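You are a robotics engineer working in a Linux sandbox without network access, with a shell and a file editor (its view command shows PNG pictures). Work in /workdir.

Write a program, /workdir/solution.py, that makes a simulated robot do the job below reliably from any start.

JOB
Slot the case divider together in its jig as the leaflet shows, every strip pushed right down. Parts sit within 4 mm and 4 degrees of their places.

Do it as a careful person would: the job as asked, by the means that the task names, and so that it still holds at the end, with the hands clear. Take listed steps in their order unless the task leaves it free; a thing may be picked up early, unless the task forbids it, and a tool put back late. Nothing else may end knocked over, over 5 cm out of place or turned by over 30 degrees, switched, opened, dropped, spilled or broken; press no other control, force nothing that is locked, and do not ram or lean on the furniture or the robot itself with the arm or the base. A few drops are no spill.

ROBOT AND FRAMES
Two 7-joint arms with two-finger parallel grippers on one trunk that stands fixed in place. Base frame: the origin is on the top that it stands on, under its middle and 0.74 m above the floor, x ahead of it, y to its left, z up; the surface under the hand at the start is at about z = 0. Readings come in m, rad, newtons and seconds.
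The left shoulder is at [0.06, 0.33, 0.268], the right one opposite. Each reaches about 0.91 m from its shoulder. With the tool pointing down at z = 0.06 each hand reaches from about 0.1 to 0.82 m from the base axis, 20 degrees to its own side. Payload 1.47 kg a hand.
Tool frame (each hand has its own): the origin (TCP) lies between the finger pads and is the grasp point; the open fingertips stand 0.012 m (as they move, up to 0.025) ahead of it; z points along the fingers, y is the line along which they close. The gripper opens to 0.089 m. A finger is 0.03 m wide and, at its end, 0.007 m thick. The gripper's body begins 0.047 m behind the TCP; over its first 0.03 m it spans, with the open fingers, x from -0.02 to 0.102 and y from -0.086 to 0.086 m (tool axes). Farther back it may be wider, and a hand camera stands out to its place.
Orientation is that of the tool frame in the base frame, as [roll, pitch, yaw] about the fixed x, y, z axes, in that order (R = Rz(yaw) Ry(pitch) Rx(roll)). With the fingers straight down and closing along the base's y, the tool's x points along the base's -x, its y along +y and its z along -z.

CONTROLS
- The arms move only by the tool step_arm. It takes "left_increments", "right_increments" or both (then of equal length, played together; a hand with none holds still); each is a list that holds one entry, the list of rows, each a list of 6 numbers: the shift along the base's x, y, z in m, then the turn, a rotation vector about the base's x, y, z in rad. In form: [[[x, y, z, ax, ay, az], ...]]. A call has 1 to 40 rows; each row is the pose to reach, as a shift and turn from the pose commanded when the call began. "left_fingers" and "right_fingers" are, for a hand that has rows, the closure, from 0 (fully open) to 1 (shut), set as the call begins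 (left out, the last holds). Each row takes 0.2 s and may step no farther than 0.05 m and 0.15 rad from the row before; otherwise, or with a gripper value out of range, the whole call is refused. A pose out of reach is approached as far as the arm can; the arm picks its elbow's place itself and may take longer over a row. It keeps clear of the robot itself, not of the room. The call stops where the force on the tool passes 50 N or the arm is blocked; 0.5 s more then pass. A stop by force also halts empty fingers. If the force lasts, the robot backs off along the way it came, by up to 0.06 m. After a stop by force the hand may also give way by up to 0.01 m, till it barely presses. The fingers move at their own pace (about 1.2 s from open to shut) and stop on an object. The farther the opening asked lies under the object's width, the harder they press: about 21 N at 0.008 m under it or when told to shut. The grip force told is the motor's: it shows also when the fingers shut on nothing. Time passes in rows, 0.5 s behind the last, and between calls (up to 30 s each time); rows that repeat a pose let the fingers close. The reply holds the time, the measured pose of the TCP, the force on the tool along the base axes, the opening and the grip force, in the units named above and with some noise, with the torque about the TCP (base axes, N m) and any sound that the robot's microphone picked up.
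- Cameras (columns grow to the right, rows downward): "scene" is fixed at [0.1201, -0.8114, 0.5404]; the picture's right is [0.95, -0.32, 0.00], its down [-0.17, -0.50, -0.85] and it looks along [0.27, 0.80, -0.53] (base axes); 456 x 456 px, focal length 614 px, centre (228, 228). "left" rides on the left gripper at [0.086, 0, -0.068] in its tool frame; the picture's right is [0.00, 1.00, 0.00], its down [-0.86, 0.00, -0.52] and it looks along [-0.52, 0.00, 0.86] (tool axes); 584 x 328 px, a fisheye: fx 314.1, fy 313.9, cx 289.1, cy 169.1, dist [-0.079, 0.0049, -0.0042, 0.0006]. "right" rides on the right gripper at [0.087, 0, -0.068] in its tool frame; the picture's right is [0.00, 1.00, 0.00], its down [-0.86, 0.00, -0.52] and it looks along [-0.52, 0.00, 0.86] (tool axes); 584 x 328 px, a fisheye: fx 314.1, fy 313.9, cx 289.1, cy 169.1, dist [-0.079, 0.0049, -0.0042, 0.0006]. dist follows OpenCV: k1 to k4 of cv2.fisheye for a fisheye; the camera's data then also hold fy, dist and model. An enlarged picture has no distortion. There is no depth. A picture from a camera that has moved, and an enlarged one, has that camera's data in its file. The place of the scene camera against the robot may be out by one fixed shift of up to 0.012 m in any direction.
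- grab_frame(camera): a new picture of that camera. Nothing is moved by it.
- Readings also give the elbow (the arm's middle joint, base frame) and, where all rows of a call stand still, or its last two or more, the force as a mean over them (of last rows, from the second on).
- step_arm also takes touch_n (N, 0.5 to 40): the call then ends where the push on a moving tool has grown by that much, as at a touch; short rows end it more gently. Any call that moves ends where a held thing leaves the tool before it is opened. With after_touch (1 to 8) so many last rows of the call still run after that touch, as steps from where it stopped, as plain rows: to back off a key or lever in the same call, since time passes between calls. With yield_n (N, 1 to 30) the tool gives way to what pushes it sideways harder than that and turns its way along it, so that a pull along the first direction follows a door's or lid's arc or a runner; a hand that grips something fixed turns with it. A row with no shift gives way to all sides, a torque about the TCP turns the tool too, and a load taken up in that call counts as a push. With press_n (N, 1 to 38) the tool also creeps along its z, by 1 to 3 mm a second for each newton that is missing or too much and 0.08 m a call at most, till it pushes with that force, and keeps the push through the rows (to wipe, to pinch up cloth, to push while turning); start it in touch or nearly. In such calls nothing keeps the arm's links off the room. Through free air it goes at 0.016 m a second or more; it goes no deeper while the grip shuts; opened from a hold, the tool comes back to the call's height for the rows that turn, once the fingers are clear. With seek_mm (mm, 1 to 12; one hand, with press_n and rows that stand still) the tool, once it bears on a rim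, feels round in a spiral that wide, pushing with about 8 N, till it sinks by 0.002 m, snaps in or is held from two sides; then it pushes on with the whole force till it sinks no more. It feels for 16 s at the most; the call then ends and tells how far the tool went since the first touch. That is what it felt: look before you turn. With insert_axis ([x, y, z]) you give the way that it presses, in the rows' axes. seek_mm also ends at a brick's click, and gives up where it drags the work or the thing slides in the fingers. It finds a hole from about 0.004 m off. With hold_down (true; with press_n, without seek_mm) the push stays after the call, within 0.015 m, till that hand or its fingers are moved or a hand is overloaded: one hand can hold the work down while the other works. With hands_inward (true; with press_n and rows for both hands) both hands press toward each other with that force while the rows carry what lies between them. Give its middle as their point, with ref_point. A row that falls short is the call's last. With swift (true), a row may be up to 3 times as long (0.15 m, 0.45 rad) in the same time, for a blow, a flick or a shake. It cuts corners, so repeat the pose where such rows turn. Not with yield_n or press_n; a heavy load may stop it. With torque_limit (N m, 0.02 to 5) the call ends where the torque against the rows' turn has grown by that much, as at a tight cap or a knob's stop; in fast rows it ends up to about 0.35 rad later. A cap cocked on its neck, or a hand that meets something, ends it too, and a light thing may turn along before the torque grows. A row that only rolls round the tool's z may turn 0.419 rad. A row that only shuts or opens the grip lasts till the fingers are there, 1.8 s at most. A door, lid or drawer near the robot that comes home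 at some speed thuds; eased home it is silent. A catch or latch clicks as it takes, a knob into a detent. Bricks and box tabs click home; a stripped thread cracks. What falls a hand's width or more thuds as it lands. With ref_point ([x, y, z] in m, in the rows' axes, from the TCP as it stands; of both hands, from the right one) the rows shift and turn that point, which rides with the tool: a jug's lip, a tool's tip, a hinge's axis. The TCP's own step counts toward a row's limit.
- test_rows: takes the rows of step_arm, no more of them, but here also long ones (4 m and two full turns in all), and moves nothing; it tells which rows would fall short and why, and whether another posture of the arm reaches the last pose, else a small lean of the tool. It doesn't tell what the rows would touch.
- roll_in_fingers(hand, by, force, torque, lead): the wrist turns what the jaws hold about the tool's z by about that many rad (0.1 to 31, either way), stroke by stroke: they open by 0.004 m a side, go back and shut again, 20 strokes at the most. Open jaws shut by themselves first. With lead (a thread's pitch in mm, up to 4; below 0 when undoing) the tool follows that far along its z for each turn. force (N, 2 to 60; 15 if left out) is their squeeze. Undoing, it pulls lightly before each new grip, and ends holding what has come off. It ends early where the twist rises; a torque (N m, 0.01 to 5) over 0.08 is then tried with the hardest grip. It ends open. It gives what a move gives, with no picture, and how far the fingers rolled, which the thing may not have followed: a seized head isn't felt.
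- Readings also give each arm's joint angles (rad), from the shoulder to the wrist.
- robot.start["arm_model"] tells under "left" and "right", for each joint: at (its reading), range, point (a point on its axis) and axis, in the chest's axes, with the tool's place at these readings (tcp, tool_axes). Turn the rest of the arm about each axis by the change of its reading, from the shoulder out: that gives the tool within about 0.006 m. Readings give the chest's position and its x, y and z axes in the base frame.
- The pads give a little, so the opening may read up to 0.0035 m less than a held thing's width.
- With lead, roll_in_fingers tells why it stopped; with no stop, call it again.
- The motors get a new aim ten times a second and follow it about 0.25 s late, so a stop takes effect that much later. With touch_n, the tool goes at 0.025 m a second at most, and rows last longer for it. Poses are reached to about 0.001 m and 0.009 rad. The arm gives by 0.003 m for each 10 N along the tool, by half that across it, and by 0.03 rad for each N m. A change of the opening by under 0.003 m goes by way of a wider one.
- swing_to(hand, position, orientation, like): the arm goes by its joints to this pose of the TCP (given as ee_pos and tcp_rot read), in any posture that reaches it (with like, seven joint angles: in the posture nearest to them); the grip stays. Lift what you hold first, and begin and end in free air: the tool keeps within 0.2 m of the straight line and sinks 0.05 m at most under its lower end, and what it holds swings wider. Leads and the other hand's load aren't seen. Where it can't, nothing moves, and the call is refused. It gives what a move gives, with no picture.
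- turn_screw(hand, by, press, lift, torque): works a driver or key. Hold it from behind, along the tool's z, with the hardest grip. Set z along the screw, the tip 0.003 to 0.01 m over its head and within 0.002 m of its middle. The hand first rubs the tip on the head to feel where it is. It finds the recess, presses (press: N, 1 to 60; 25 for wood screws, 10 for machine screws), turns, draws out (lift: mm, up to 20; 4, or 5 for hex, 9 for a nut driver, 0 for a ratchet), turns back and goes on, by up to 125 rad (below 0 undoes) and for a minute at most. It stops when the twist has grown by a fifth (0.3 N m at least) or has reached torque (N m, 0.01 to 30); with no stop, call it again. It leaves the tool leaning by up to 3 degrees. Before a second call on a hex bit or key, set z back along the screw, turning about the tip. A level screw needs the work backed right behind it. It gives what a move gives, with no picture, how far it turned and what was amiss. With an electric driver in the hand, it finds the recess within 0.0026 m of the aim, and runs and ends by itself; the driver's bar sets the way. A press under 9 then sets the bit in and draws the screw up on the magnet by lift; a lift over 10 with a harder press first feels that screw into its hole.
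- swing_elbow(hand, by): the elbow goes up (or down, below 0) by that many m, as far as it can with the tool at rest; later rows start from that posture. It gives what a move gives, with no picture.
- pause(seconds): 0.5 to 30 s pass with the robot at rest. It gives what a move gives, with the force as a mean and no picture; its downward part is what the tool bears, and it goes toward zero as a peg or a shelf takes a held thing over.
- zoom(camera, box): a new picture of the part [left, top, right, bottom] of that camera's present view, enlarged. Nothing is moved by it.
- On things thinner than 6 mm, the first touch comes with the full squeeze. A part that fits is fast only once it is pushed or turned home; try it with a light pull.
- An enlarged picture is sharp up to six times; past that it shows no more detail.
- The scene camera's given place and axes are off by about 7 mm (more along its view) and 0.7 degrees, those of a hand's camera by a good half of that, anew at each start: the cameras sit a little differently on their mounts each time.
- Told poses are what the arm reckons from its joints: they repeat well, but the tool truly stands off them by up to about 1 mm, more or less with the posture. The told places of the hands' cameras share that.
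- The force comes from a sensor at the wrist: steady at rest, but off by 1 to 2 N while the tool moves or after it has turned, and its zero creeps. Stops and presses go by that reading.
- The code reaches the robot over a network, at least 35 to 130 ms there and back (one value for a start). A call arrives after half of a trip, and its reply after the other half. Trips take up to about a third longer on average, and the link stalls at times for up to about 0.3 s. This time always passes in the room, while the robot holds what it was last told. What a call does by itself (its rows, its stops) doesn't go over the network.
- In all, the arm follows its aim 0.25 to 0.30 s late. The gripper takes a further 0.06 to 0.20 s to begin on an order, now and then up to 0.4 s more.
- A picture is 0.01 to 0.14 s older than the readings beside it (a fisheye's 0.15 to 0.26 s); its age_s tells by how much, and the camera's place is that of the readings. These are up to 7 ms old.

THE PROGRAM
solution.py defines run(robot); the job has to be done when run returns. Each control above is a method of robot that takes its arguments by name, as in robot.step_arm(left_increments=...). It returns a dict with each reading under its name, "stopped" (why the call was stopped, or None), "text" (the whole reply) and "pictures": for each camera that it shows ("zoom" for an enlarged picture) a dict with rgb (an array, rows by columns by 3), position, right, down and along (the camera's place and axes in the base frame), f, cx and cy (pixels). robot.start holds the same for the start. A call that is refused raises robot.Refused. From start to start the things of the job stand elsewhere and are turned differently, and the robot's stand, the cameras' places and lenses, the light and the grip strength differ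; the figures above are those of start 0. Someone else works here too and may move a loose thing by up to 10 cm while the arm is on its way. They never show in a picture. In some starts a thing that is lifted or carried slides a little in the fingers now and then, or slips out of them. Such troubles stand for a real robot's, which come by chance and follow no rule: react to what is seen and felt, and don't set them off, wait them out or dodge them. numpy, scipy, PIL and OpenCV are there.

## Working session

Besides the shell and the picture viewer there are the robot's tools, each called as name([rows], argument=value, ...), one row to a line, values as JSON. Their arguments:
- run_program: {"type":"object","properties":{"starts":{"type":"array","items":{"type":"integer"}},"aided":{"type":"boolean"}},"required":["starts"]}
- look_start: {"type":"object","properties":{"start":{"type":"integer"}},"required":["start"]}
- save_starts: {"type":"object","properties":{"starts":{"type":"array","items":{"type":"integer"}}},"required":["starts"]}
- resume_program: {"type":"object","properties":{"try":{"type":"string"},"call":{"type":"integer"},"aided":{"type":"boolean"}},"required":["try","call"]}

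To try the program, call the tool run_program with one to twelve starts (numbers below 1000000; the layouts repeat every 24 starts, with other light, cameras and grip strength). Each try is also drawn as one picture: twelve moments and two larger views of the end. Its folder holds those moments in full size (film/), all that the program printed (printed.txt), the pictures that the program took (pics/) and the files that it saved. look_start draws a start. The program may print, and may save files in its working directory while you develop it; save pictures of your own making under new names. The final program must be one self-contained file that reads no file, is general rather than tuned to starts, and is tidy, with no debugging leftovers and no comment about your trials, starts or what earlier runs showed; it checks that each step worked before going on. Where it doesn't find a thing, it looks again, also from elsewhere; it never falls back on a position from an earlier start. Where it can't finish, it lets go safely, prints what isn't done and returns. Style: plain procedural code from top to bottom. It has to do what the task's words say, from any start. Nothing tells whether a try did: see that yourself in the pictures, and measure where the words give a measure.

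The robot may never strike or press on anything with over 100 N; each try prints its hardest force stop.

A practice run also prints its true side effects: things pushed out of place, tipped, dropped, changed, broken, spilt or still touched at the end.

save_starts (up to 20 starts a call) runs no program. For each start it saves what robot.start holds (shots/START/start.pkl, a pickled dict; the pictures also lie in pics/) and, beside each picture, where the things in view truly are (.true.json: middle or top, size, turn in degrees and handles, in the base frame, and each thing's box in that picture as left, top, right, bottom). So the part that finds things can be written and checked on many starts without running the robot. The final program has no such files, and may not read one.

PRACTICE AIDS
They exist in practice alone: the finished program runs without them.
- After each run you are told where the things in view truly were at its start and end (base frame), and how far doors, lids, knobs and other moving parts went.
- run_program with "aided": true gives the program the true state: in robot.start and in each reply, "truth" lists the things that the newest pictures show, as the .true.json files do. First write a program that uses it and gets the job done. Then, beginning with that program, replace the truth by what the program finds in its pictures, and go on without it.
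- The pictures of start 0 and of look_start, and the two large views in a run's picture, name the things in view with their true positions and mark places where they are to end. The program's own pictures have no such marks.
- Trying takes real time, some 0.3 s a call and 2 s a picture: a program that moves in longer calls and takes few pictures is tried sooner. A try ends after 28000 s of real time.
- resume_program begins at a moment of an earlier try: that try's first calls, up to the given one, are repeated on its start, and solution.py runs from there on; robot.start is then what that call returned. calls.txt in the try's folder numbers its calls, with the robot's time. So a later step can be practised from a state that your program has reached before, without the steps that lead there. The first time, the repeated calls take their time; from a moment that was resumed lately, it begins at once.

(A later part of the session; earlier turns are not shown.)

```bash
cd /workdir && cat build.sh && cat src/a_base.py && cat src/b_vision.py
```

```text
#!/bin/bash
cd /workdir
if [ "$1" = final ]; then cat src/[a-y]_*.py | grep -v '#DBG' > solution.py; else cat src/[a-y]_*.py $1 src/z_dbg.py > solution.py; fi
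python3 -c "import ast;ast.parse(open('solution.py').read())"; wc -l solution.py; date
"""Slots the case divider together in its jig.

The left hand stands the three long strips in the jig's rails, slots up. The right hand then pushes the four
short strips down across them, from left to right. Poses are 4 x 4 matrices in the base frame. A strip's own
frame lies in the middle of its top edge, with x along the strip and z up.
"""
from itertools import combinations, product

import cv2
import numpy as np
from scipy.ndimage import uniform_filter1d
from scipy.spatial.transform import Rotation

# The strips.
PITCH, THICK, HEIGHT, FLUTE = 0.06, 0.003, 0.08, 0.00775
SLOT, SLOT_MOUTH, SLOT_LEAD, SLOT_DEPTH = 0.0019, 0.0059, 0.008, 0.041
LONG = {"name": "long", "hand": "left", "half": 0.15, "slots": (-0.09, -0.03, 0.03, 0.09), "grip_at": 0.0,
        "count": 3, "stand": 0.08}
SHORT = {"name": "short", "hand": "right", "half": 0.12, "slots": (-0.06, 0.0, 0.06), "grip_at": 0.03,
         "count": 4, "stand": 0.11}
STAND_PITCH, STAND_BAR, STAND_Z = 0.045, (0.006, 0.031), 0.036

# The jig, as half widths and heights about the middle of its foot.
BOARD_X, BOARD_Y, BOARD_Z = 0.1297, 0.1647, 0.012
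RAIL_X, RAIL_IN, RAIL_OUT, RAIL_Z = 0.0901, 0.1219, 0.151, 0.045
WALL_OUT, WALL_Z = 0.162, 0.0385
GROOVE, GROOVE_MOUTH, GROOVE_Z = 0.00185, 0.00485, 0.0407
TOP_Z = BOARD_Z + HEIGHT

# The hands. They work with their cameras outward, which keeps the wrists in the middle of their range.
SIDE = {"left": 1, "right": -1}
OTHER = {"left": "right", "right": "left"}
DOWN = np.diag([1.0, -1.0, -1.0])
FULL_GAP, TIP, GRIP_DEPTH, CARRY_LIFT, SWING_Z = 0.089, 0.0246, 0.012, 0.11, 0.24


class Unfinished(Exception):
    """The job cannot go on."""


# ---------------------------------------------------------------- geometry

def turn(vector):
    return Rotation.from_rotvec(vector).as_matrix()


def turn_of(matrix):
    return Rotation.from_matrix(matrix).as_rotvec()


def yawed(angle):
    return turn([0.0, 0.0, angle])


def frame(rotation, place):
    matrix = np.eye(4)
    matrix[:3, :3], matrix[:3, 3] = rotation, place
    return matrix


def inverse(pose):
    return np.linalg.inv(pose)


def carry(pose, points):
    return np.asarray(points) @ pose[:3, :3].T + pose[:3, 3]


def nudge(values):
    return frame(turn(values[3:6]), values[:3])


def shifted(pose, shift):
    return frame(pose[:3, :3], pose[:3, 3] + shift)


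def raised(pose, height):
    return shifted(pose, [0.0, 0.0, height])


def heading(pose):
    return np.arctan2(pose[1, 0], pose[0, 0])


def span(start, end):
    """The shift and the turn, in base axes, that lead from one pose to another."""
    return np.r_[end[:3, 3] - start[:3, 3], turn_of(end[:3, :3] @ start[:3, :3].T)]


def stepped(pose, row):
    return frame(turn(row[3:]) @ pose[:3, :3], pose[:3, 3] + row[:3])


def close(first, second, distance, angle):
    difference = span(first, second)
    return np.linalg.norm(difference[:3]) < distance and np.linalg.norm(difference[3:]) < angle


def ring(middle, radius):
    angles = np.arange(8) * np.pi / 4
    return middle + radius * np.c_[np.cos(angles), np.sin(angles), np.zeros(8)]


# ---------------------------------------------------------------- the robot

def tool(cell, hand):
    now = cell["now"]
    return frame(Rotation.from_euler("xyz", now[hand + "_tcp_rot"]).as_matrix(), now[hand + "_ee_pos"])


def wrench(cell, hand):
    return np.r_[cell["now"][hand + "_wrist_force"], cell["now"][hand + "_torque"]]


def gap(cell, hand):
    return cell["now"][hand + "_finger_gap"]


def new_cell(robot):
    """Everything that the program knows about the robot and the work."""
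    cell = {"robot": robot, "now": robot.start, "aim": {}, "lens": {}, "mount": {}, "jig": {}, "shoulder": {},
            "placed": [], "stand": {}, "stock": {"long": [], "short": []}}
    for hand in SIDE:
        lens = cell["lens"][hand] = robot.start["pictures"][hand]
        axes = Rotation.from_matrix(np.array([lens["right"], lens["down"], lens["along"]]).T).as_matrix()
        cell["aim"][hand] = tool(cell, hand)
        cell["shoulder"][hand] = np.add(robot.start["chest position"], robot.start["arm_model"][hand]["point"][0])
        cell["mount"][hand] = inverse(tool(cell, hand)) @ frame(axes, lens["position"])
    return cell


def move(cell, goals, step=0.04, opening=None, rest=0, **options):
    """Takes the hands straight to their goals, easing in and out. Tells whether they got there."""
    spans = {hand: span(cell["aim"][hand], goal) for hand, goal in goals.items()}
    length = max(max(np.linalg.norm(s[:3]), np.linalg.norm(s[3:]) / 3) for s in spans.values())
    count = int(np.clip(np.ceil(length / step), 1, 36 - rest))
    pace = np.r_[1 / 3, 2 / 3, np.ones(count - 2), 2 / 3, 1 / 3] if count > 2 and step > 0.01 else np.ones(count)
    shares = np.r_[np.cumsum(pace) / pace.sum(), np.ones(rest)]
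    for hand in goals:
        options[hand + "_increments"] = [np.outer(shares, spans[hand]).tolist()]
        if opening is not None:
            options[hand + "_fingers"] = float(np.clip(1 - opening / FULL_GAP, 0, 1))
    now = cell["now"] = cell["robot"].step_arm(**options)
    arrived = not now["stopped"] and "out of reach" not in now["text"]
    for hand, goal in goals.items():
        cell["aim"][hand] = goal if arrived and close(goal, tool(cell, hand), 0.012, 0.06) else tool(cell, hand)
    return arrived


def bearing(cell, hand, pose):
    """The direction from the shoulder to the wrist."""
    x, y, _ = carry(pose, [0.0, 0.0, -0.2]) - cell["shoulder"][hand]
    return np.arctan2(y, x)


def lean_and_twist(cell, hand, pose):
    """A tool's turn as a lean from straight down and a twist, counted the way round that the wrist can go."""
    axis = np.cross([0.0, 0.0, -1.0], pose[:3, 2])
    lean = axis / (np.linalg.norm(axis) + 1e-9) * np.arccos(np.clip(-pose[2, 2], -1, 1))
    ahead = bearing(cell, hand, pose)
    return np.r_[lean, ahead + heading(yawed(-ahead) @ turn(-lean) @ pose[:3, :3])]


def travel(cell, goals, step=0.04, **options):
    """A move through free air, in legs where it turns far. The readings correct the pose taken to be commanded."""
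    ends = {hand: np.array([np.r_[pose[:3, 3], lean_and_twist(cell, hand, pose)] for pose in (cell["aim"][hand], goal)])
            for hand, goal in goals.items()}
    legs = 1 + int(max(np.linalg.norm(last[3:] - first[3:]) for first, last in ends.values()) / 1.8)
    for share in np.arange(1, legs + 1) / legs:
        stops = {hand: first + share * (last - first) for hand, (first, last) in ends.items()}
        stops = {hand: frame(turn(stop[3:6]) @ yawed(stop[6]) @ DOWN, stop[:3]) for hand, stop in stops.items()}
        if not move(cell, stops, step, **options):
            return False
    for hand in goals:
        aim, here = cell["aim"][hand], tool(cell, hand)
        cell["aim"][hand] = stepped(aim, 0.3 * span(aim, here)) if close(aim, here, 0.002, 0.02) else here
    return True


def rise(cell, hand, height):
    aim = cell["aim"][hand]
    return aim[2, 3] > height - 0.005 or travel(cell, {hand: raised(aim, height - aim[2, 3])}, 0.025)


def set_fingers(cell, hand, opening):
    move(cell, {hand: cell["aim"][hand]}, opening=opening)


def swing(cell, hand, goal):
    """Takes an empty hand high over the table to a pose, ending with the elbow up."""
    rise(cell, hand, SWING_Z)
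    angles = Rotation.from_matrix(goal[:3, :3]).as_euler("xyz")
    like = [float(-SIDE[hand] * bearing(cell, hand, goal)), -0.5, 0.0, 2.1, 0.0, 1.5, 0.0]
    try:
        cell["now"] = cell["robot"].swing_to(hand=hand, position=goal[:3, 3].tolist(), orientation=angles.tolist(),
                                             like=like)
    except cell["robot"].Refused:
        return False
    cell["aim"][hand] = tool(cell, hand)
    return close(goal, tool(cell, hand), 0.01, 0.05)


def parked(hand):
    return frame(DOWN, [0.34, 0.38 * SIDE[hand], 0.36])


def take_posture(cell):
    """Brings both arms, however they stand, high up into a posture with the elbow up and the wrist free."""
    move(cell, {hand: frame(tool(cell, hand)[:3, :3], [0.37, 0.34 * SIDE[hand], 0.38]) for hand in SIDE},
         opening=FULL_GAP)
    for hand in SIDE:
        offsets = ([0.0, 0.0, 0.0], [0.06, 0.0, 0.06], [0.04, 0.08 * SIDE[hand], 0.06], [0.1, 0.0, 0.14])
        if not any(swing(cell, hand, shifted(parked(hand), offset)) for offset in offsets):
            raise Unfinished(f"the {hand} arm cannot take its working posture")


def pixels(lens, rays):
    flat = rays[..., :2] / np.maximum(rays[..., 2:], 1e-6)
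    if lens.get("model") == "fisheye":
        radius = np.linalg.norm(flat, axis=-1, keepdims=True) + 1e-9
        angle = np.arctan(radius)
        flat = flat / radius * angle * np.polyval([*lens["dist"][::-1], 1.0], angle ** 2)
    return flat * [lens["f"], lens.get("fy", lens["f"])] + [lens["cx"] - 0.5, lens["cy"] - 0.5]


def look(cell, hand, points=None):
    """A view from a hand's camera: the whole picture, or enlarged around the given points."""
    lens, eye = cell["lens"][hand], tool(cell, hand) @ cell["mount"][hand]
    if points is None:
        picture = cell["robot"].grab_frame(camera=hand)["pictures"][hand]
    else:
        size = np.array(lens["rgb"].shape[1::-1])
        spots = pixels(lens, carry(inverse(eye), points))
        low = np.clip(spots.min(0) - 8, 0, size - 40)
        high = np.clip(spots.max(0) + 8, low + 40, size)
        picture = cell["robot"].zoom(camera=hand, box=[int(v) for v in (*low, *high)])["pictures"]["zoom"]
    return dict(picture, eye=eye, hands=[(tool(cell, h), gap(cell, h)) for h in SIDE])


def viewpoint(cell, hand, target, distance, yaw, tilt):
    """The tool pose whose camera looks at the target from that far, tilted by that much from straight down."""
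    mount = cell["mount"][hand]
    rotation = yawed(yaw) @ turn([0.0, tilt - np.arcsin(-mount[0, 2]), 0.0]) @ DOWN
    return frame(rotation, np.asarray(target) - rotation @ (distance * mount[:3, 2] + mount[:3, 3]))


# ---------------------------------------------------------------- pictures and edges

def project(view, points):
    return pixels(view, carry(inverse(view["eye"]), points))


def colours(view, spots):
    if "smooth" not in view:
        view["smooth"] = cv2.GaussianBlur(view["rgb"].astype(np.float32), (0, 0), 0.7)
    spots = np.clip(spots, -9, 9000).astype(np.float32)
    return np.maximum(cv2.remap(view["smooth"], spots, None, cv2.INTER_CUBIC, borderMode=cv2.BORDER_REPLICATE), 0)


def in_picture(view, spots, margin=3):
    return ((spots > margin) & (spots < np.array(view["rgb"].shape[1::-1]) - 1 - margin)).all(-1)


def warmth(rgb):
    return (rgb[..., 0] - rgb[..., 2]) / (rgb[..., 0] + rgb[..., 2] + 20)


def plane(xs, ys, z):
    x, y = np.meshgrid(xs, ys)
    return np.stack([x, y, np.full_like(x, z)], -1)


def box(a, b):
    return np.minimum(a, b), np.maximum(a, b)


def gripper_boxes(opening):
    fingers = [box([-0.018, side * (opening / 2 + 0.0005), -0.05], [0.018, side * (opening / 2 + 0.018), 0.027])
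               for side in (1, -1)]
    return np.array(fingers + [box([-0.04, -0.09, -0.25], [0.04, 0.09, -0.045])])


def hidden(view, points, solids):
    """Which points lie behind the hands or behind the given solids, each a pose with boxes."""
    covered = np.zeros(len(points), bool)
    for pose, boxes in solids + [(pose, gripper_boxes(opening)) for pose, opening in view["hands"]]:
        start = carry(inverse(pose), points)[:, None]
        ray = carry(inverse(pose), view["eye"][:3, 3]) - start + 1e-12
        first, second = (boxes[:, 0] + 1e-4 - start) / ray, (boxes[:, 1] - 1e-4 - start) / ray
        enter, leave = np.minimum(first, second).max(2), np.maximum(first, second).min(2)
        covered |= ((enter < leave) & (leave > 0) & (enter < 1)).any(1)
    return covered


def clearance(points, solids):
    """How far each point lies outside the nearest of the solids; below zero inside one."""
    least = np.full(np.shape(points)[:-1], 1.0)
    for pose, boxes in solids:
        local = carry(inverse(pose), points)[..., None, :]
        least = np.minimum(least, np.maximum(boxes[:, 0] - local, local - boxes[:, 1]).max(-1).min(-1))
    return least


def wire(segments, spacing):
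    """Points along straight edges, and the edges' directions there."""
    points, tangents = [], []
    for a, b in np.array(segments, float):
        length = np.linalg.norm(b - a)
        count = max(2, int(round(length / spacing)))
        points.append(a + np.outer((np.arange(count) + 0.7) / (count + 0.4), b - a))
        tangents.append(np.tile((b - a) / length, (count, 1)))
    return np.vstack(points), np.vstack(tangents)


def find_edges(view, pose, model, solids, reach, by_warmth=False):
    """Searches the picture across the model's visible edges, up to reach metres to each side."""
    points, tangents = model
    world = carry(pose, points)
    spots = project(view, world)
    along = project(view, carry(pose, points + 1e-3 * tangents)) - spots
    length = np.linalg.norm(along, axis=1) + 1e-9
    scale = view["f"] / np.maximum(carry(inverse(view["eye"]), world)[:, 2], 0.01)
    index = np.flatnonzero(in_picture(view, spots, 6) & (length > 3e-4 * scale) & ~hidden(view, world, solids))
    normals = (along[:, ::-1] * [-1, 1] / length[:, None])[index]
    if not len(index):
        return index, spots[index], normals, scale[index]
    half = int(np.ceil(2 * max(2.0, reach * np.median(scale[index])))) + 1
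    offsets = np.arange(-half, half + 1) / 2
    profile = colours(view, spots[index, None] + offsets[None, :, None] * normals[:, None])
    if by_warmth:
        slope = 300 * (warmth(profile[:, :-2]) - warmth(profile[:, 2:]))
    else:
        slope = np.linalg.norm(profile[:, 2:] - profile[:, :-2], axis=2)
    best = slope.argmax(1)
    good = (best > 0) & (best < slope.shape[1] - 1) & (slope.max(1) > 8)
    before, peak, after = (slope[good, best[good] + k] for k in (-1, 0, 1))
    shift = offsets[1:-1][best[good]] + 0.25 * (before - after) / (before - 2 * peak + after - 1e-9)
    index, normals = index[good], normals[good]
    return index, spots[index] + shift[:, None] * normals, normals, scale[index]


def edge_misses(view, pose, model, found):
    """By how many metres the model's edges miss those found in the picture."""
    index, spots, normals, scale = found
    return ((project(view, carry(pose, model[0][index])) - spots) * normals).sum(1) / scale


def solve(misses, start, spread, tolerance):
    """A robust Gauss-Newton step for values that are expected around zero, with the given spread."""
    values, spread = np.array(start, float), np.asarray(spread, float)
    here = misses(values)
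    slopes = np.stack([(misses(values + 1e-6 * unit) - here) / 1e-6 for unit in np.eye(len(values))], 1)
    change = np.zeros(len(values))
    for _ in range(12):
        weights = 1 / (tolerance ** 2 + (here + slopes @ change) ** 2)
        normal = slopes.T @ (slopes * weights[:, None]) + np.diag(spread ** -2)
        change = np.linalg.solve(normal, -slopes.T @ (weights * here) - values / spread ** 2)
    return values + change


# ---------------------------------------------------------------- the jig

def jig_model():
    corners = [[x * BOARD_X, y * BOARD_Y, BOARD_Z] for x, y in ((1, 1), (-1, 1), (-1, -1), (1, -1))]
    rim = list(zip(corners, corners[1:] + corners[:1]))
    rails, boxes = [], [box([-BOARD_X, -BOARD_Y, 0.0], corners[0])]
    for side in (1, -1):
        inner, outer, wall = side * RAIL_IN, side * RAIL_OUT, side * WALL_OUT
        rails.append(([-RAIL_X, wall, WALL_Z], [RAIL_X, wall, WALL_Z]))
        boxes.append(box([-RAIL_X, outer, BOARD_Z], [RAIL_X, wall, WALL_Z]))
        for half, z in ((GROOVE, GROOVE_Z), (GROOVE_MOUTH, RAIL_Z)):
            cuts = [-RAIL_X] + [k * PITCH + s * half for k in (-1, 0, 1) for s in (-1, 1)] + [RAIL_X]
            rails += [([x, inner, z], [x, outer, z]) for x in (cuts if z == RAIL_Z else cuts[1:-1])]
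            for a, b in zip(cuts[::2], cuts[1::2]):
                boxes.append(box([a, inner, BOARD_Z], [b, outer, z]))
                if z == RAIL_Z:
                    rails.append(([a, inner, z], [b, inner, z]))
    return {"rim": wire(rim, 0.007), "all": wire(rim + rails, 0.006), "boxes": np.array(boxes),
            "corners": np.array(corners)}


JIG = jig_model()


def spot_jig(view):
    """The rough pose of a warm board with two pale rails, or None."""
    size = 0.004
    xs, ys = np.arange(-0.33, 0.33, size), np.arange(-0.37, 0.37, size)
    x, y = np.abs(np.meshgrid(np.arange(-37, 38) * size, np.arange(-45, 46) * size))
    rails = (x < RAIL_X) & (y > RAIL_IN) & (y < WALL_OUT)
    board = (x < BOARD_X) & (y < BOARD_Y) & ~((x < RAIL_X) & (y > RAIL_IN))
    eye = view["eye"]
    middle = eye[:3, 3] - eye[:3, 2] * eye[2, 3] / eye[2, 2]
    best, pose = 0.55, None
    for yaw in np.radians(np.arange(-45, 46, 3)):
        base = frame(yawed(yaw), middle)
        low, high = (colours(view, project(view, carry(base, plane(xs, ys, z)))) for z in (BOARD_Z, RAIL_Z))
        score = (cv2.matchTemplate(warmth(low), board.astype(np.float32), cv2.TM_CCOEFF_NORMED)
                 + cv2.matchTemplate(high.min(2), rails.astype(np.float32), cv2.TM_CCOEFF_NORMED)) / 2
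        row, column = np.unravel_index(score.argmax(), score.shape)
        if score[row, column] > best:
            best, pose = score[row, column], base @ frame(np.eye(3), [xs[column + 37], ys[row + 45], 0.0])
    return pose


def fit_jig(views, rough):
    """Fits the jig's pose and the camera's error on its mount. Also gives the share of edges that agree."""
    def placed(trial):
        return rough @ nudge([trial[0], trial[1], 0, 0, 0, trial[2]])

    def corrected(trial):
        return [dict(view, eye=view["eye"] @ nudge(trial[3:])) for view in views]

    def misses(trial):
        return np.concatenate([edge_misses(view, placed(trial), JIG[name], edges)
                               for view, edges in zip(corrected(trial), found)])

    values = np.zeros(9)
    for name, reach in (("rim", 0.018), ("rim", 0.008), ("rim", 0.003), ("all", 0.0015), ("all", 0.0012)):
        solids = [(placed(values), JIG["boxes"])]
        found = [find_edges(view, placed(values), JIG[name], solids, reach, name == "rim")
                 for view in corrected(values)]
        values = solve(misses, values, [1, 1, 1] + [0.003] * 6, reach / 4)
    agreeing = (np.abs(misses(values)) < 0.0006).sum() / (len(views) * len(JIG["all"][0]))
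    return placed(values), nudge(values[3:]), agreeing


def measure_jig(cell, hand):
    """Finds the jig with one hand's camera and calibrates that camera on it."""
    side = SIDE[hand]
    for x, y, distance in ((0.36, 0.0, 0.42), (0.3, -0.12, 0.46), (0.42, 0.12, 0.46), (0.44, -0.1, 0.48)):
        target = np.array([x, y, BOARD_Z])
        travel(cell, {hand: viewpoint(cell, hand, target, distance, 0.0, 0.25)}, rest=1)
        views = [look(cell, hand, ring(target, 0.22))]
        rough = spot_jig(views[0])
        if rough is None:
            continue
        for offset, yaw, distance in ((-0.1, 0.0, 0.31), (0.0, -np.pi / 2, 0.34), (0.12, 0.0, 0.31)):
            target = carry(rough, [0.0, side * offset, 0.02])
            travel(cell, {hand: viewpoint(cell, hand, target, distance, heading(rough) + side * yaw, 0.5)}, rest=1)
            views.append(look(cell, hand, carry(rough, JIG["corners"])))
        pose, correction, agreeing = fit_jig(views, rough)
        print(hand, 'JIG', pose[:2, 3], heading(pose), correction[:3, 3], agreeing)  #DBG
        if agreeing > 0.35:
            cell["jig"][hand], cell["mount"][hand] = pose, cell["mount"][hand] @ correction
            return
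    raise Unfinished("the jig was not found")
```

```bash
cd /workdir && cat src/c_strips.py src/d_room.py
```

```text
# ---------------------------------------------------------------- strips seen by their top edge

def flute_strength(grey, along, across):
    """How strongly the zigzag of a corrugated edge runs along the rows, for cells of the given size."""
    level = np.log(grey + 15)
    apart = max(1, int(round(0.0007 / across)))
    slope = np.roll(level, apart, 0) - np.roll(level, -apart, 0)
    s = np.arange(-int(2 * FLUTE / along), int(2 * FLUTE / along) + 1) * along
    window = np.cos(np.pi * s / (4 * FLUTE)) ** 2
    parts = [cv2.filter2D(slope, -1, (window * wave(2 * np.pi * s / FLUTE) / window.sum())[None])
             for wave in (np.cos, np.sin)]
    return np.hypot(*parts)


def flute_band(view, pose, xs, reach):
    """Offsets to the sides of a strip's top edge, and how strongly a fluted edge shows there."""
    ys = np.arange(-reach - 0.004, reach + 0.0041, 0.0002)
    spots = project(view, carry(pose, plane(xs, ys, 0.0)))
    strength = flute_strength(colours(view, spots).mean(2), xs[1] - xs[0], 0.0002) * in_picture(view, spots)
    return ys[20:-20], cv2.GaussianBlur(cv2.blur(strength, (1, 19)), (0, 0), 3)[20:-20]


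def trace_line(view, pose, first, last, reach):
    """Moves a strip's pose sideways onto its fluted top edge. Also gives the share of that stretch that shows."""
    xs = np.arange(first, last, 0.0004)
    ys, strength = flute_band(view, pose, xs, reach)
    side, weight = ys[strength.argmax(0)], strength.max(0)
    good = weight > max(0.025, 0.4 * np.percentile(weight, 80))
    if good.sum() < 40:
        return pose, 0.0
    x, y = xs[good], side[good]
    half = len(x) // 2
    slope = np.median((y[-half:] - y[:half]) / (x[-half:] - x[:half]))
    line = np.array([slope, np.median(y - slope * x)])
    for limit in (0.0015, 0.0008):
        near = np.abs(y - np.polyval(line, x)) < limit
        if near.sum() < 30:
            return pose, 0.0
        line = np.polyfit(x[near], y[near], 1)
    return pose @ nudge([0, line[1], 0, 0, 0, np.arctan(line[0])]), near.sum() / len(xs)


def fit_standing(view, pose, kind):
    """Refines the pose of an upright strip that is in view as a whole."""
    half = kind["half"]
    pose, _ = trace_line(view, pose, -half, half, 0.008)
    xs = np.arange(-half - 0.13, half + 0.13, 0.0004)
    strength = flute_band(view, pose, xs, 0.0006)[1].max(0)
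    shown = np.minimum(strength, 0.7 * np.median(strength[np.abs(xs) < half]))
    score = uniform_filter1d(shown, int(2 * half / 0.0004) | 1, mode="constant")
    return trace_line(view, pose @ nudge([xs[score.argmax()], 0, 0, 0, 0, 0]), -half, half, 0.003)


def spot_standing(view, middle, kind):
    """The poses of the upright strips around a place."""
    size = 0.0007
    steps = np.arange(-430, 431) * size
    spots = project(view, plane(middle[0] + steps, middle[1] + steps, TOP_Z))
    grey = colours(view, spots).mean(2)
    peaks = []
    for yaw in np.radians(np.arange(-90, 90, 2)):
        warp = cv2.getRotationMatrix2D((430, 430), np.degrees(yaw), 1.0)
        strength = flute_strength(cv2.warpAffine(grey, warp, grey.shape, borderMode=cv2.BORDER_REPLICATE), size, size)
        strength = cv2.dilate(np.sqrt(np.minimum(strength[:, ::4], 0.25)), np.ones((5, 1)))
        score = cv2.blur(strength, (int(2 * kind["half"] / size / 4) | 1, 3), borderType=cv2.BORDER_CONSTANT) ** 2
        for _ in range(6):
            row, column = np.unravel_index(score.argmax(), score.shape)
            place = yawed(yaw) @ [steps[4 * column], steps[row], TOP_Z] + [middle[0], middle[1], 0.0]
            peaks.append((score[row, column], frame(yawed(yaw), place)))
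            score[max(0, row - 15):row + 15] = 0
    found = []
    for score, pose in sorted(peaks, key=lambda peak: -peak[0])[:40]:
        if score > 0.03 and all(abs(carry(inverse(other), pose[:3, 3])[1]) > 0.012 for other in found):
            pose, share = fit_standing(view, pose, kind)
            if share > 0.5 and all(abs(carry(inverse(other), pose[:3, 3])[1]) > 0.006 for other in found):
                found.append(pose)
    return found


# ---------------------------------------------------------------- strips seen by their face

def outline(kind):
    """The corners of a strip's face, in order, as x and z."""
    half, notched = kind["half"], []
    for x in kind["slots"]:
        notched += [(x - SLOT_MOUTH, 0), (x - SLOT, SLOT_LEAD), (x - SLOT, SLOT_DEPTH),
                    (x + SLOT, SLOT_DEPTH), (x + SLOT, SLOT_LEAD), (x + SLOT_MOUTH, 0)]
    x, depth = np.array([(-half, 0)] + notched + [(half, 0), (half, HEIGHT), (-half, HEIGHT)]).T
    return np.c_[x, -depth if kind is LONG else depth - HEIGHT]


def face_wire(kind, spacing):
    corners = np.insert(outline(kind), 1, 0.0, axis=1)[::1 if kind is LONG else -1]
    return wire(list(zip(corners, np.roll(corners, -1, 0))), spacing)


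def silhouette(view, pose, model):
    """A strip's outline, with each point moved to the face that bounds the strip in this view."""
    points, tangents = model
    sight = carry(inverse(pose), view["eye"][:3, 3]) - points
    outward = np.cross(tangents, [0.0, 1.0, 0.0])
    return points - np.outer(np.sign(sight[:, 1] * (sight * outward).sum(1)), [0.0, THICK / 2, 0.0]), tangents


def edge_maps(rgb, blur):
    """For twelve directions, how clearly a sharp edge runs that way at each cell. Soft shading does not count."""
    level = np.log(rgb + 15)
    x, y = np.meshgrid(np.arange(-7, 8), np.arange(-7, 8))
    maps = []
    for angle in np.arange(12) * np.pi / 12:
        cos, sin = float(np.cos(angle)), float(np.sin(angle))
        streak = np.exp(-((x * cos + y * sin) / 4.5) ** 2 - ((y * cos - x * sin) / 0.8) ** 2)
        smooth = cv2.filter2D(level, -1, streak / streak.sum())
        gx, gy = cv2.Sobel(smooth, -1, 1, 0) / 8, cv2.Sobel(smooth, -1, 0, 1) / 8
        across, along = gy * cos - gx * sin, gx * cos + gy * sin
        sharp = np.maximum((across * (across - 1.2 * cv2.GaussianBlur(across, (0, 0), 3))).sum(2), 0)
        clear = sharp / (sharp + 5 * (along ** 2).sum(2) + 0.03 ** 2)
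        maps.append(cv2.GaussianBlur(clear, (0, 0), blur))
    return np.array(maps)


def spot_face(view, pose, kind, reach, angles):
    """Searches a strip's plane for its outline, up to reach from the given pose. Gives a score and a pose."""
    size = 0.0015
    count, pad = int(reach / size), int((kind["half"] + 0.01) / size) + 1
    steps = np.arange(-count - pad, count + pad + 1) * size
    middle = pose @ nudge([0, 0, -HEIGHT / 2, 0, 0, 0])
    spots = project(view, carry(middle, plane(steps, steps, 0.0)[..., [0, 2, 1]]))
    maps = edge_maps(colours(view, spots), 1.0) * in_picture(view, spots)
    points, tangents = face_wire(kind, 0.006)
    best = (-1.0, pose)
    for angle in angles:
        turned = nudge([0, 0, 0, 0, angle, 0]) @ nudge([0, 0, HEIGHT / 2, 0, 0, 0])
        cells = np.rint(carry(turned, points) / size).astype(int) + pad
        along = tangents @ turned[:3, :3].T
        ways = np.rint(np.arctan2(along[:, 2], along[:, 0]) * 12 / np.pi).astype(int) % 12
        score = sum(maps[way, z:z + 2 * count + 1, x:x + 2 * count + 1] for way, (x, _, z) in zip(ways, cells))
        row, column = np.unravel_index(score.argmax(), score.shape)
        if score[row, column] / len(points) > best[0]:
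            shift = nudge([(column - count) * size, 0, (row - count) * size, 0, 0, 0])
            best = (score[row, column] / len(points), middle @ shift @ turned)
    return best


def fit_face(views, pose, kind, spread, solids=()):
    """Refines a strip's pose from its outline. Also gives the share of the outline that agrees."""
    def misses(trial):
        return np.concatenate([edge_misses(view, pose @ nudge(trial), model, edges)
                               for view, model, edges in zip(views, models, found)])

    models = [silhouette(view, pose, face_wire(kind, 0.003)) for view in views]
    values = np.zeros(6)
    for reach in (0.004, 0.003, 0.002, 0.002):
        found = [find_edges(view, pose @ nudge(values), model, list(solids), reach)
                 for view, model in zip(views, models)]
        values = solve(misses, values, spread, reach / 3)
    return pose @ nudge(values), (np.abs(misses(values)) < 0.0012).sum() / (len(views) * len(models[0][0]))


# ---------------------------------------------------------------- a strip that lies anyhow

def support(view, points, tangents):
    """How clearly the picture shows an edge running that way at each point, and how much each point counts."""
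    if "edges" not in view:
        view["edges"] = edge_maps(view["rgb"].astype(np.float32), 1.2)
    spots = project(view, points)
    along = project(view, points + 1e-3 * tangents) - spots
    ways = np.rint(np.arctan2(along[..., 1], along[..., 0]) * 12 / np.pi).astype(int) % 12
    inside = in_picture(view, spots)
    cells = np.rint(spots * inside[..., None]).astype(int)
    return view["edges"][ways, cells[..., 1], cells[..., 0]] * inside, np.minimum(np.linalg.norm(along, axis=-1), 3)


def mean_support(views, points, tangents):
    values, weights = np.array([support(view, points, tangents) for view in views]).swapaxes(0, 1)
    return (values * weights).sum((0, -1)) / weights.sum((0, -1))


def sight_fans(view):
    """For each straight line in an enlarged picture, the directions from the camera to its two ends."""
    level = np.uint8(255 * np.sqrt(view["rgb"] / 255))
    lines = [cv2.createLineSegmentDetector(0, scale, 0.7, 1.2).detect(np.ascontiguousarray(level[..., channel]))[0]
             for channel, scale in ((0, 0.6), (0, 0.28), (2, 0.35))]
    ends = np.vstack([np.zeros((0, 2, 2))] + [found.reshape(-1, 2, 2) for found in lines if found is not None])
    ends = ends[np.linalg.norm(ends[:, 1] - ends[:, 0], axis=1) > 28]
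    flat = (ends - [view["cx"] - 0.5, view["cy"] - 0.5]) / view["f"]
    return np.insert(flat, 2, 1.0, axis=2) @ view["eye"][:3, :3].T


def unit(vectors):
    return vectors / (np.linalg.norm(vectors, axis=-1, keepdims=True) + 1e-12)


def space_lines(views, middle, solids):
    """Straight edges in space that the views agree on and that belong to nothing known, as middles and directions."""
    fans, pieces = [sight_fans(view) for view in views], []
    for first, second in combinations(range(len(views)), 2):
        eye, other_eye = views[first]["eye"][:3, 3], views[second]["eye"][:3, 3]
        own, normals = (unit(np.cross(fans[k][:, 0], fans[k][:, 1])) for k in (first, second))
        i, j = np.nonzero(np.abs(own @ normals.T) < 0.985)
        depths = (normals[j] @ (other_eye - eye))[:, None] / np.einsum("nek,nk->ne", fans[first][i], normals[j])
        ends = eye + fans[first][i] * depths[..., None]
        seen, edges = unit(ends - other_eye), unit(fans[second][j])
        way = edges[:, 1] - edges[:, 0]
        shares = np.einsum("nek,nk->ne", seen - edges[:, :1], way) / (way ** 2).sum(1)[:, None]
        overlap = np.ptp(np.clip(shares, 0, 1), axis=1) > 0.4 * np.minimum(np.ptp(shares, axis=1), 1)
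        near = (np.linalg.norm(ends - middle, axis=2) < 0.3) & (ends[..., 2] > -0.004) & (ends[..., 2] < 0.25)
        pieces.append(ends[overlap & near.all(1)])
    ends = np.vstack(pieces)
    points = ends[:, :1] + np.linspace(0, 1, 12)[:, None] * (ends[:, 1:] - ends[:, :1])
    ways, lengths = unit(ends[:, 1] - ends[:, 0]), np.linalg.norm(ends[:, 1] - ends[:, 0], axis=1)
    scores = mean_support(views, points, ways[:, None]) * np.minimum(lengths / 0.1, 1) ** 0.2
    scores *= (clearance(points[:, ::3], solids) > 0.002).mean(1) > 0.2
    lines = []
    while len(lines) < 120 and scores.max(initial=0) > 0.2:
        point, way = ends[scores.argmax()].mean(0), ways[scores.argmax()]
        lines.append((point, way))
        scores[np.linalg.norm(np.cross(ends - point, way), axis=2).max(1) < 0.004] = 0
    return lines


def poses_on_line(views, point, way, kind):
    """The best poses of a strip that has one long edge on the given line, with their scores."""
    across = unit(np.cross(way, [0.001, 0.0, 1.0]))
    sides = np.array([turn(way * angle) @ across for angle in np.radians(np.arange(0, 360, 1.2))])
    far = point + HEIGHT * sides[:, None] + np.linspace(-0.08, 0.08, 17)[:, None] * way
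    rolls = mean_support(views, far, way) * (far[:, 8, 2] > -0.003)
    (points, tangents), poses = face_wire(kind, 0.014), []
    shifts = np.arange(0.02 - kind["half"], kind["half"] - 0.02, 0.002)
    for _ in range(3):
        side = sides[rolls.argmax()]
        rolls[sides @ side > 0.99] = 0
        for up, top in ((-side, point), (side, point + HEIGHT * side)):
            pose = frame(np.c_[way, np.cross(up, way), up], top)
            scores = mean_support(views, carry(pose, points) + shifts[:, None, None] * way, tangents @ pose[:3, :3].T)
            poses.append((scores.max(), shifted(pose, shifts[scores.argmax()] * way)))
    return poses


def face_points(kind, spacing):
    xs = np.linspace(-kind["half"], kind["half"], int(2 * kind["half"] / spacing) + 1)
    return plane(xs, np.linspace(-HEIGHT, 0, int(HEIGHT / spacing) + 1), 0.0)[..., [0, 2, 1]].reshape(-1, 3)


def likeness(views, pose, kind, solids):
    """How clearly a strip's outline shows, less the clutter on its face, where nothing known hides them."""
    xs = np.arange(0.015 - kind["half"], kind["half"], 0.03)
    face = carry(pose, plane(xs, np.linspace(0.012 - HEIGHT, -0.012, 15), 0.0)[..., [0, 2, 1]].reshape(-1, 3))
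    total, weight = 0.0, 0.0
    for view in views:
        points, tangents = silhouette(view, pose, face_wire(kind, 0.004))
        values, weights = support(view, carry(pose, points), tangents @ pose[:3, :3].T)
        shown = ~hidden(view, carry(pose, points), solids)
        weights *= 0.2 + abs(unit(view["eye"][:3, 3] - pose[:3, 3]) @ pose[:3, 1])
        level = np.log(colours(view, project(view, face[None]))[0] + 15)[~hidden(view, face, solids)]
        clutter = np.minimum(np.abs(level - np.median(level, 0)).max(1), 0.4).mean() if len(level) else 0.0
        total += ((values - clutter) * weights * shown).sum()
        weight += (weights * (0.25 + 0.75 * shown)).sum()
    return total / weight


def spot_loose(views, middle, kind, solids):
    """The pose of a strip that is none of the known things, from several views, and its score."""
    def possible(pose):
        points = carry(pose, face_points(kind, 0.016))
        return points[:, 2].min() > -0.005 and (clearance(points, solids) < 0.0005).mean() < 0.3

    guesses = [guess for line in space_lines(views, middle, solids) for guess in poses_on_line(views, *line, kind)]
    guesses = [pose for _, pose in sorted(guesses, key=lambda guess: -guess[0]) if possible(pose)]
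    best = (0.0, None)
    for pose in guesses[:20]:
        pose, _ = fit_face(views, pose, kind, [0.01] * 3 + [0.1] * 3, solids)
        score = likeness(views, pose, kind, solids) * possible(pose)
        ALL.append((score, pose))  #DBG
        if score > best[0]:
            best = (score, pose)
    return best
ALL = []  #DBG


# ---------------------------------------------------------------- what is known to stand on the table

def strip_solid(pose, kind):
    return pose, np.array([box([-kind["half"], -THICK / 2, -HEIGHT], [kind["half"], THICK / 2, 0.0])])


def stand_solid(strip, kind, place):
    """The stand in which an upright strip has the given place, counted from the jig's side."""
    length, width = kind["stand"], kind["count"] * STAND_PITCH / 2
    aside = SIDE[kind["hand"]] * np.sign(strip[1, 1]) * (width - (place + 0.5) * STAND_PITCH)
    bars = [box([side * (length - STAND_BAR[0]), -width, 0.0], [side * (length - STAND_BAR[1]), width, STAND_Z])
            for side in (1, -1)]
    return (strip @ frame(np.eye(3), [0.0, aside, -TOP_Z]),
            np.array(bars + [box([-length, -width, 0.0], [length, width, BOARD_Z])]))


def known_solids(cell, hand):
    strips = [(cell["jig"][hand] @ spot, kind) for kind, spot in cell["placed"]]
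    strips += [(pose, kind) for kind in (LONG, SHORT) for pose in cell["stock"][kind["name"]]]
    return [(cell["jig"][hand], JIG["boxes"]), *cell["stand"].values()] + [strip_solid(*strip) for strip in strips]
```

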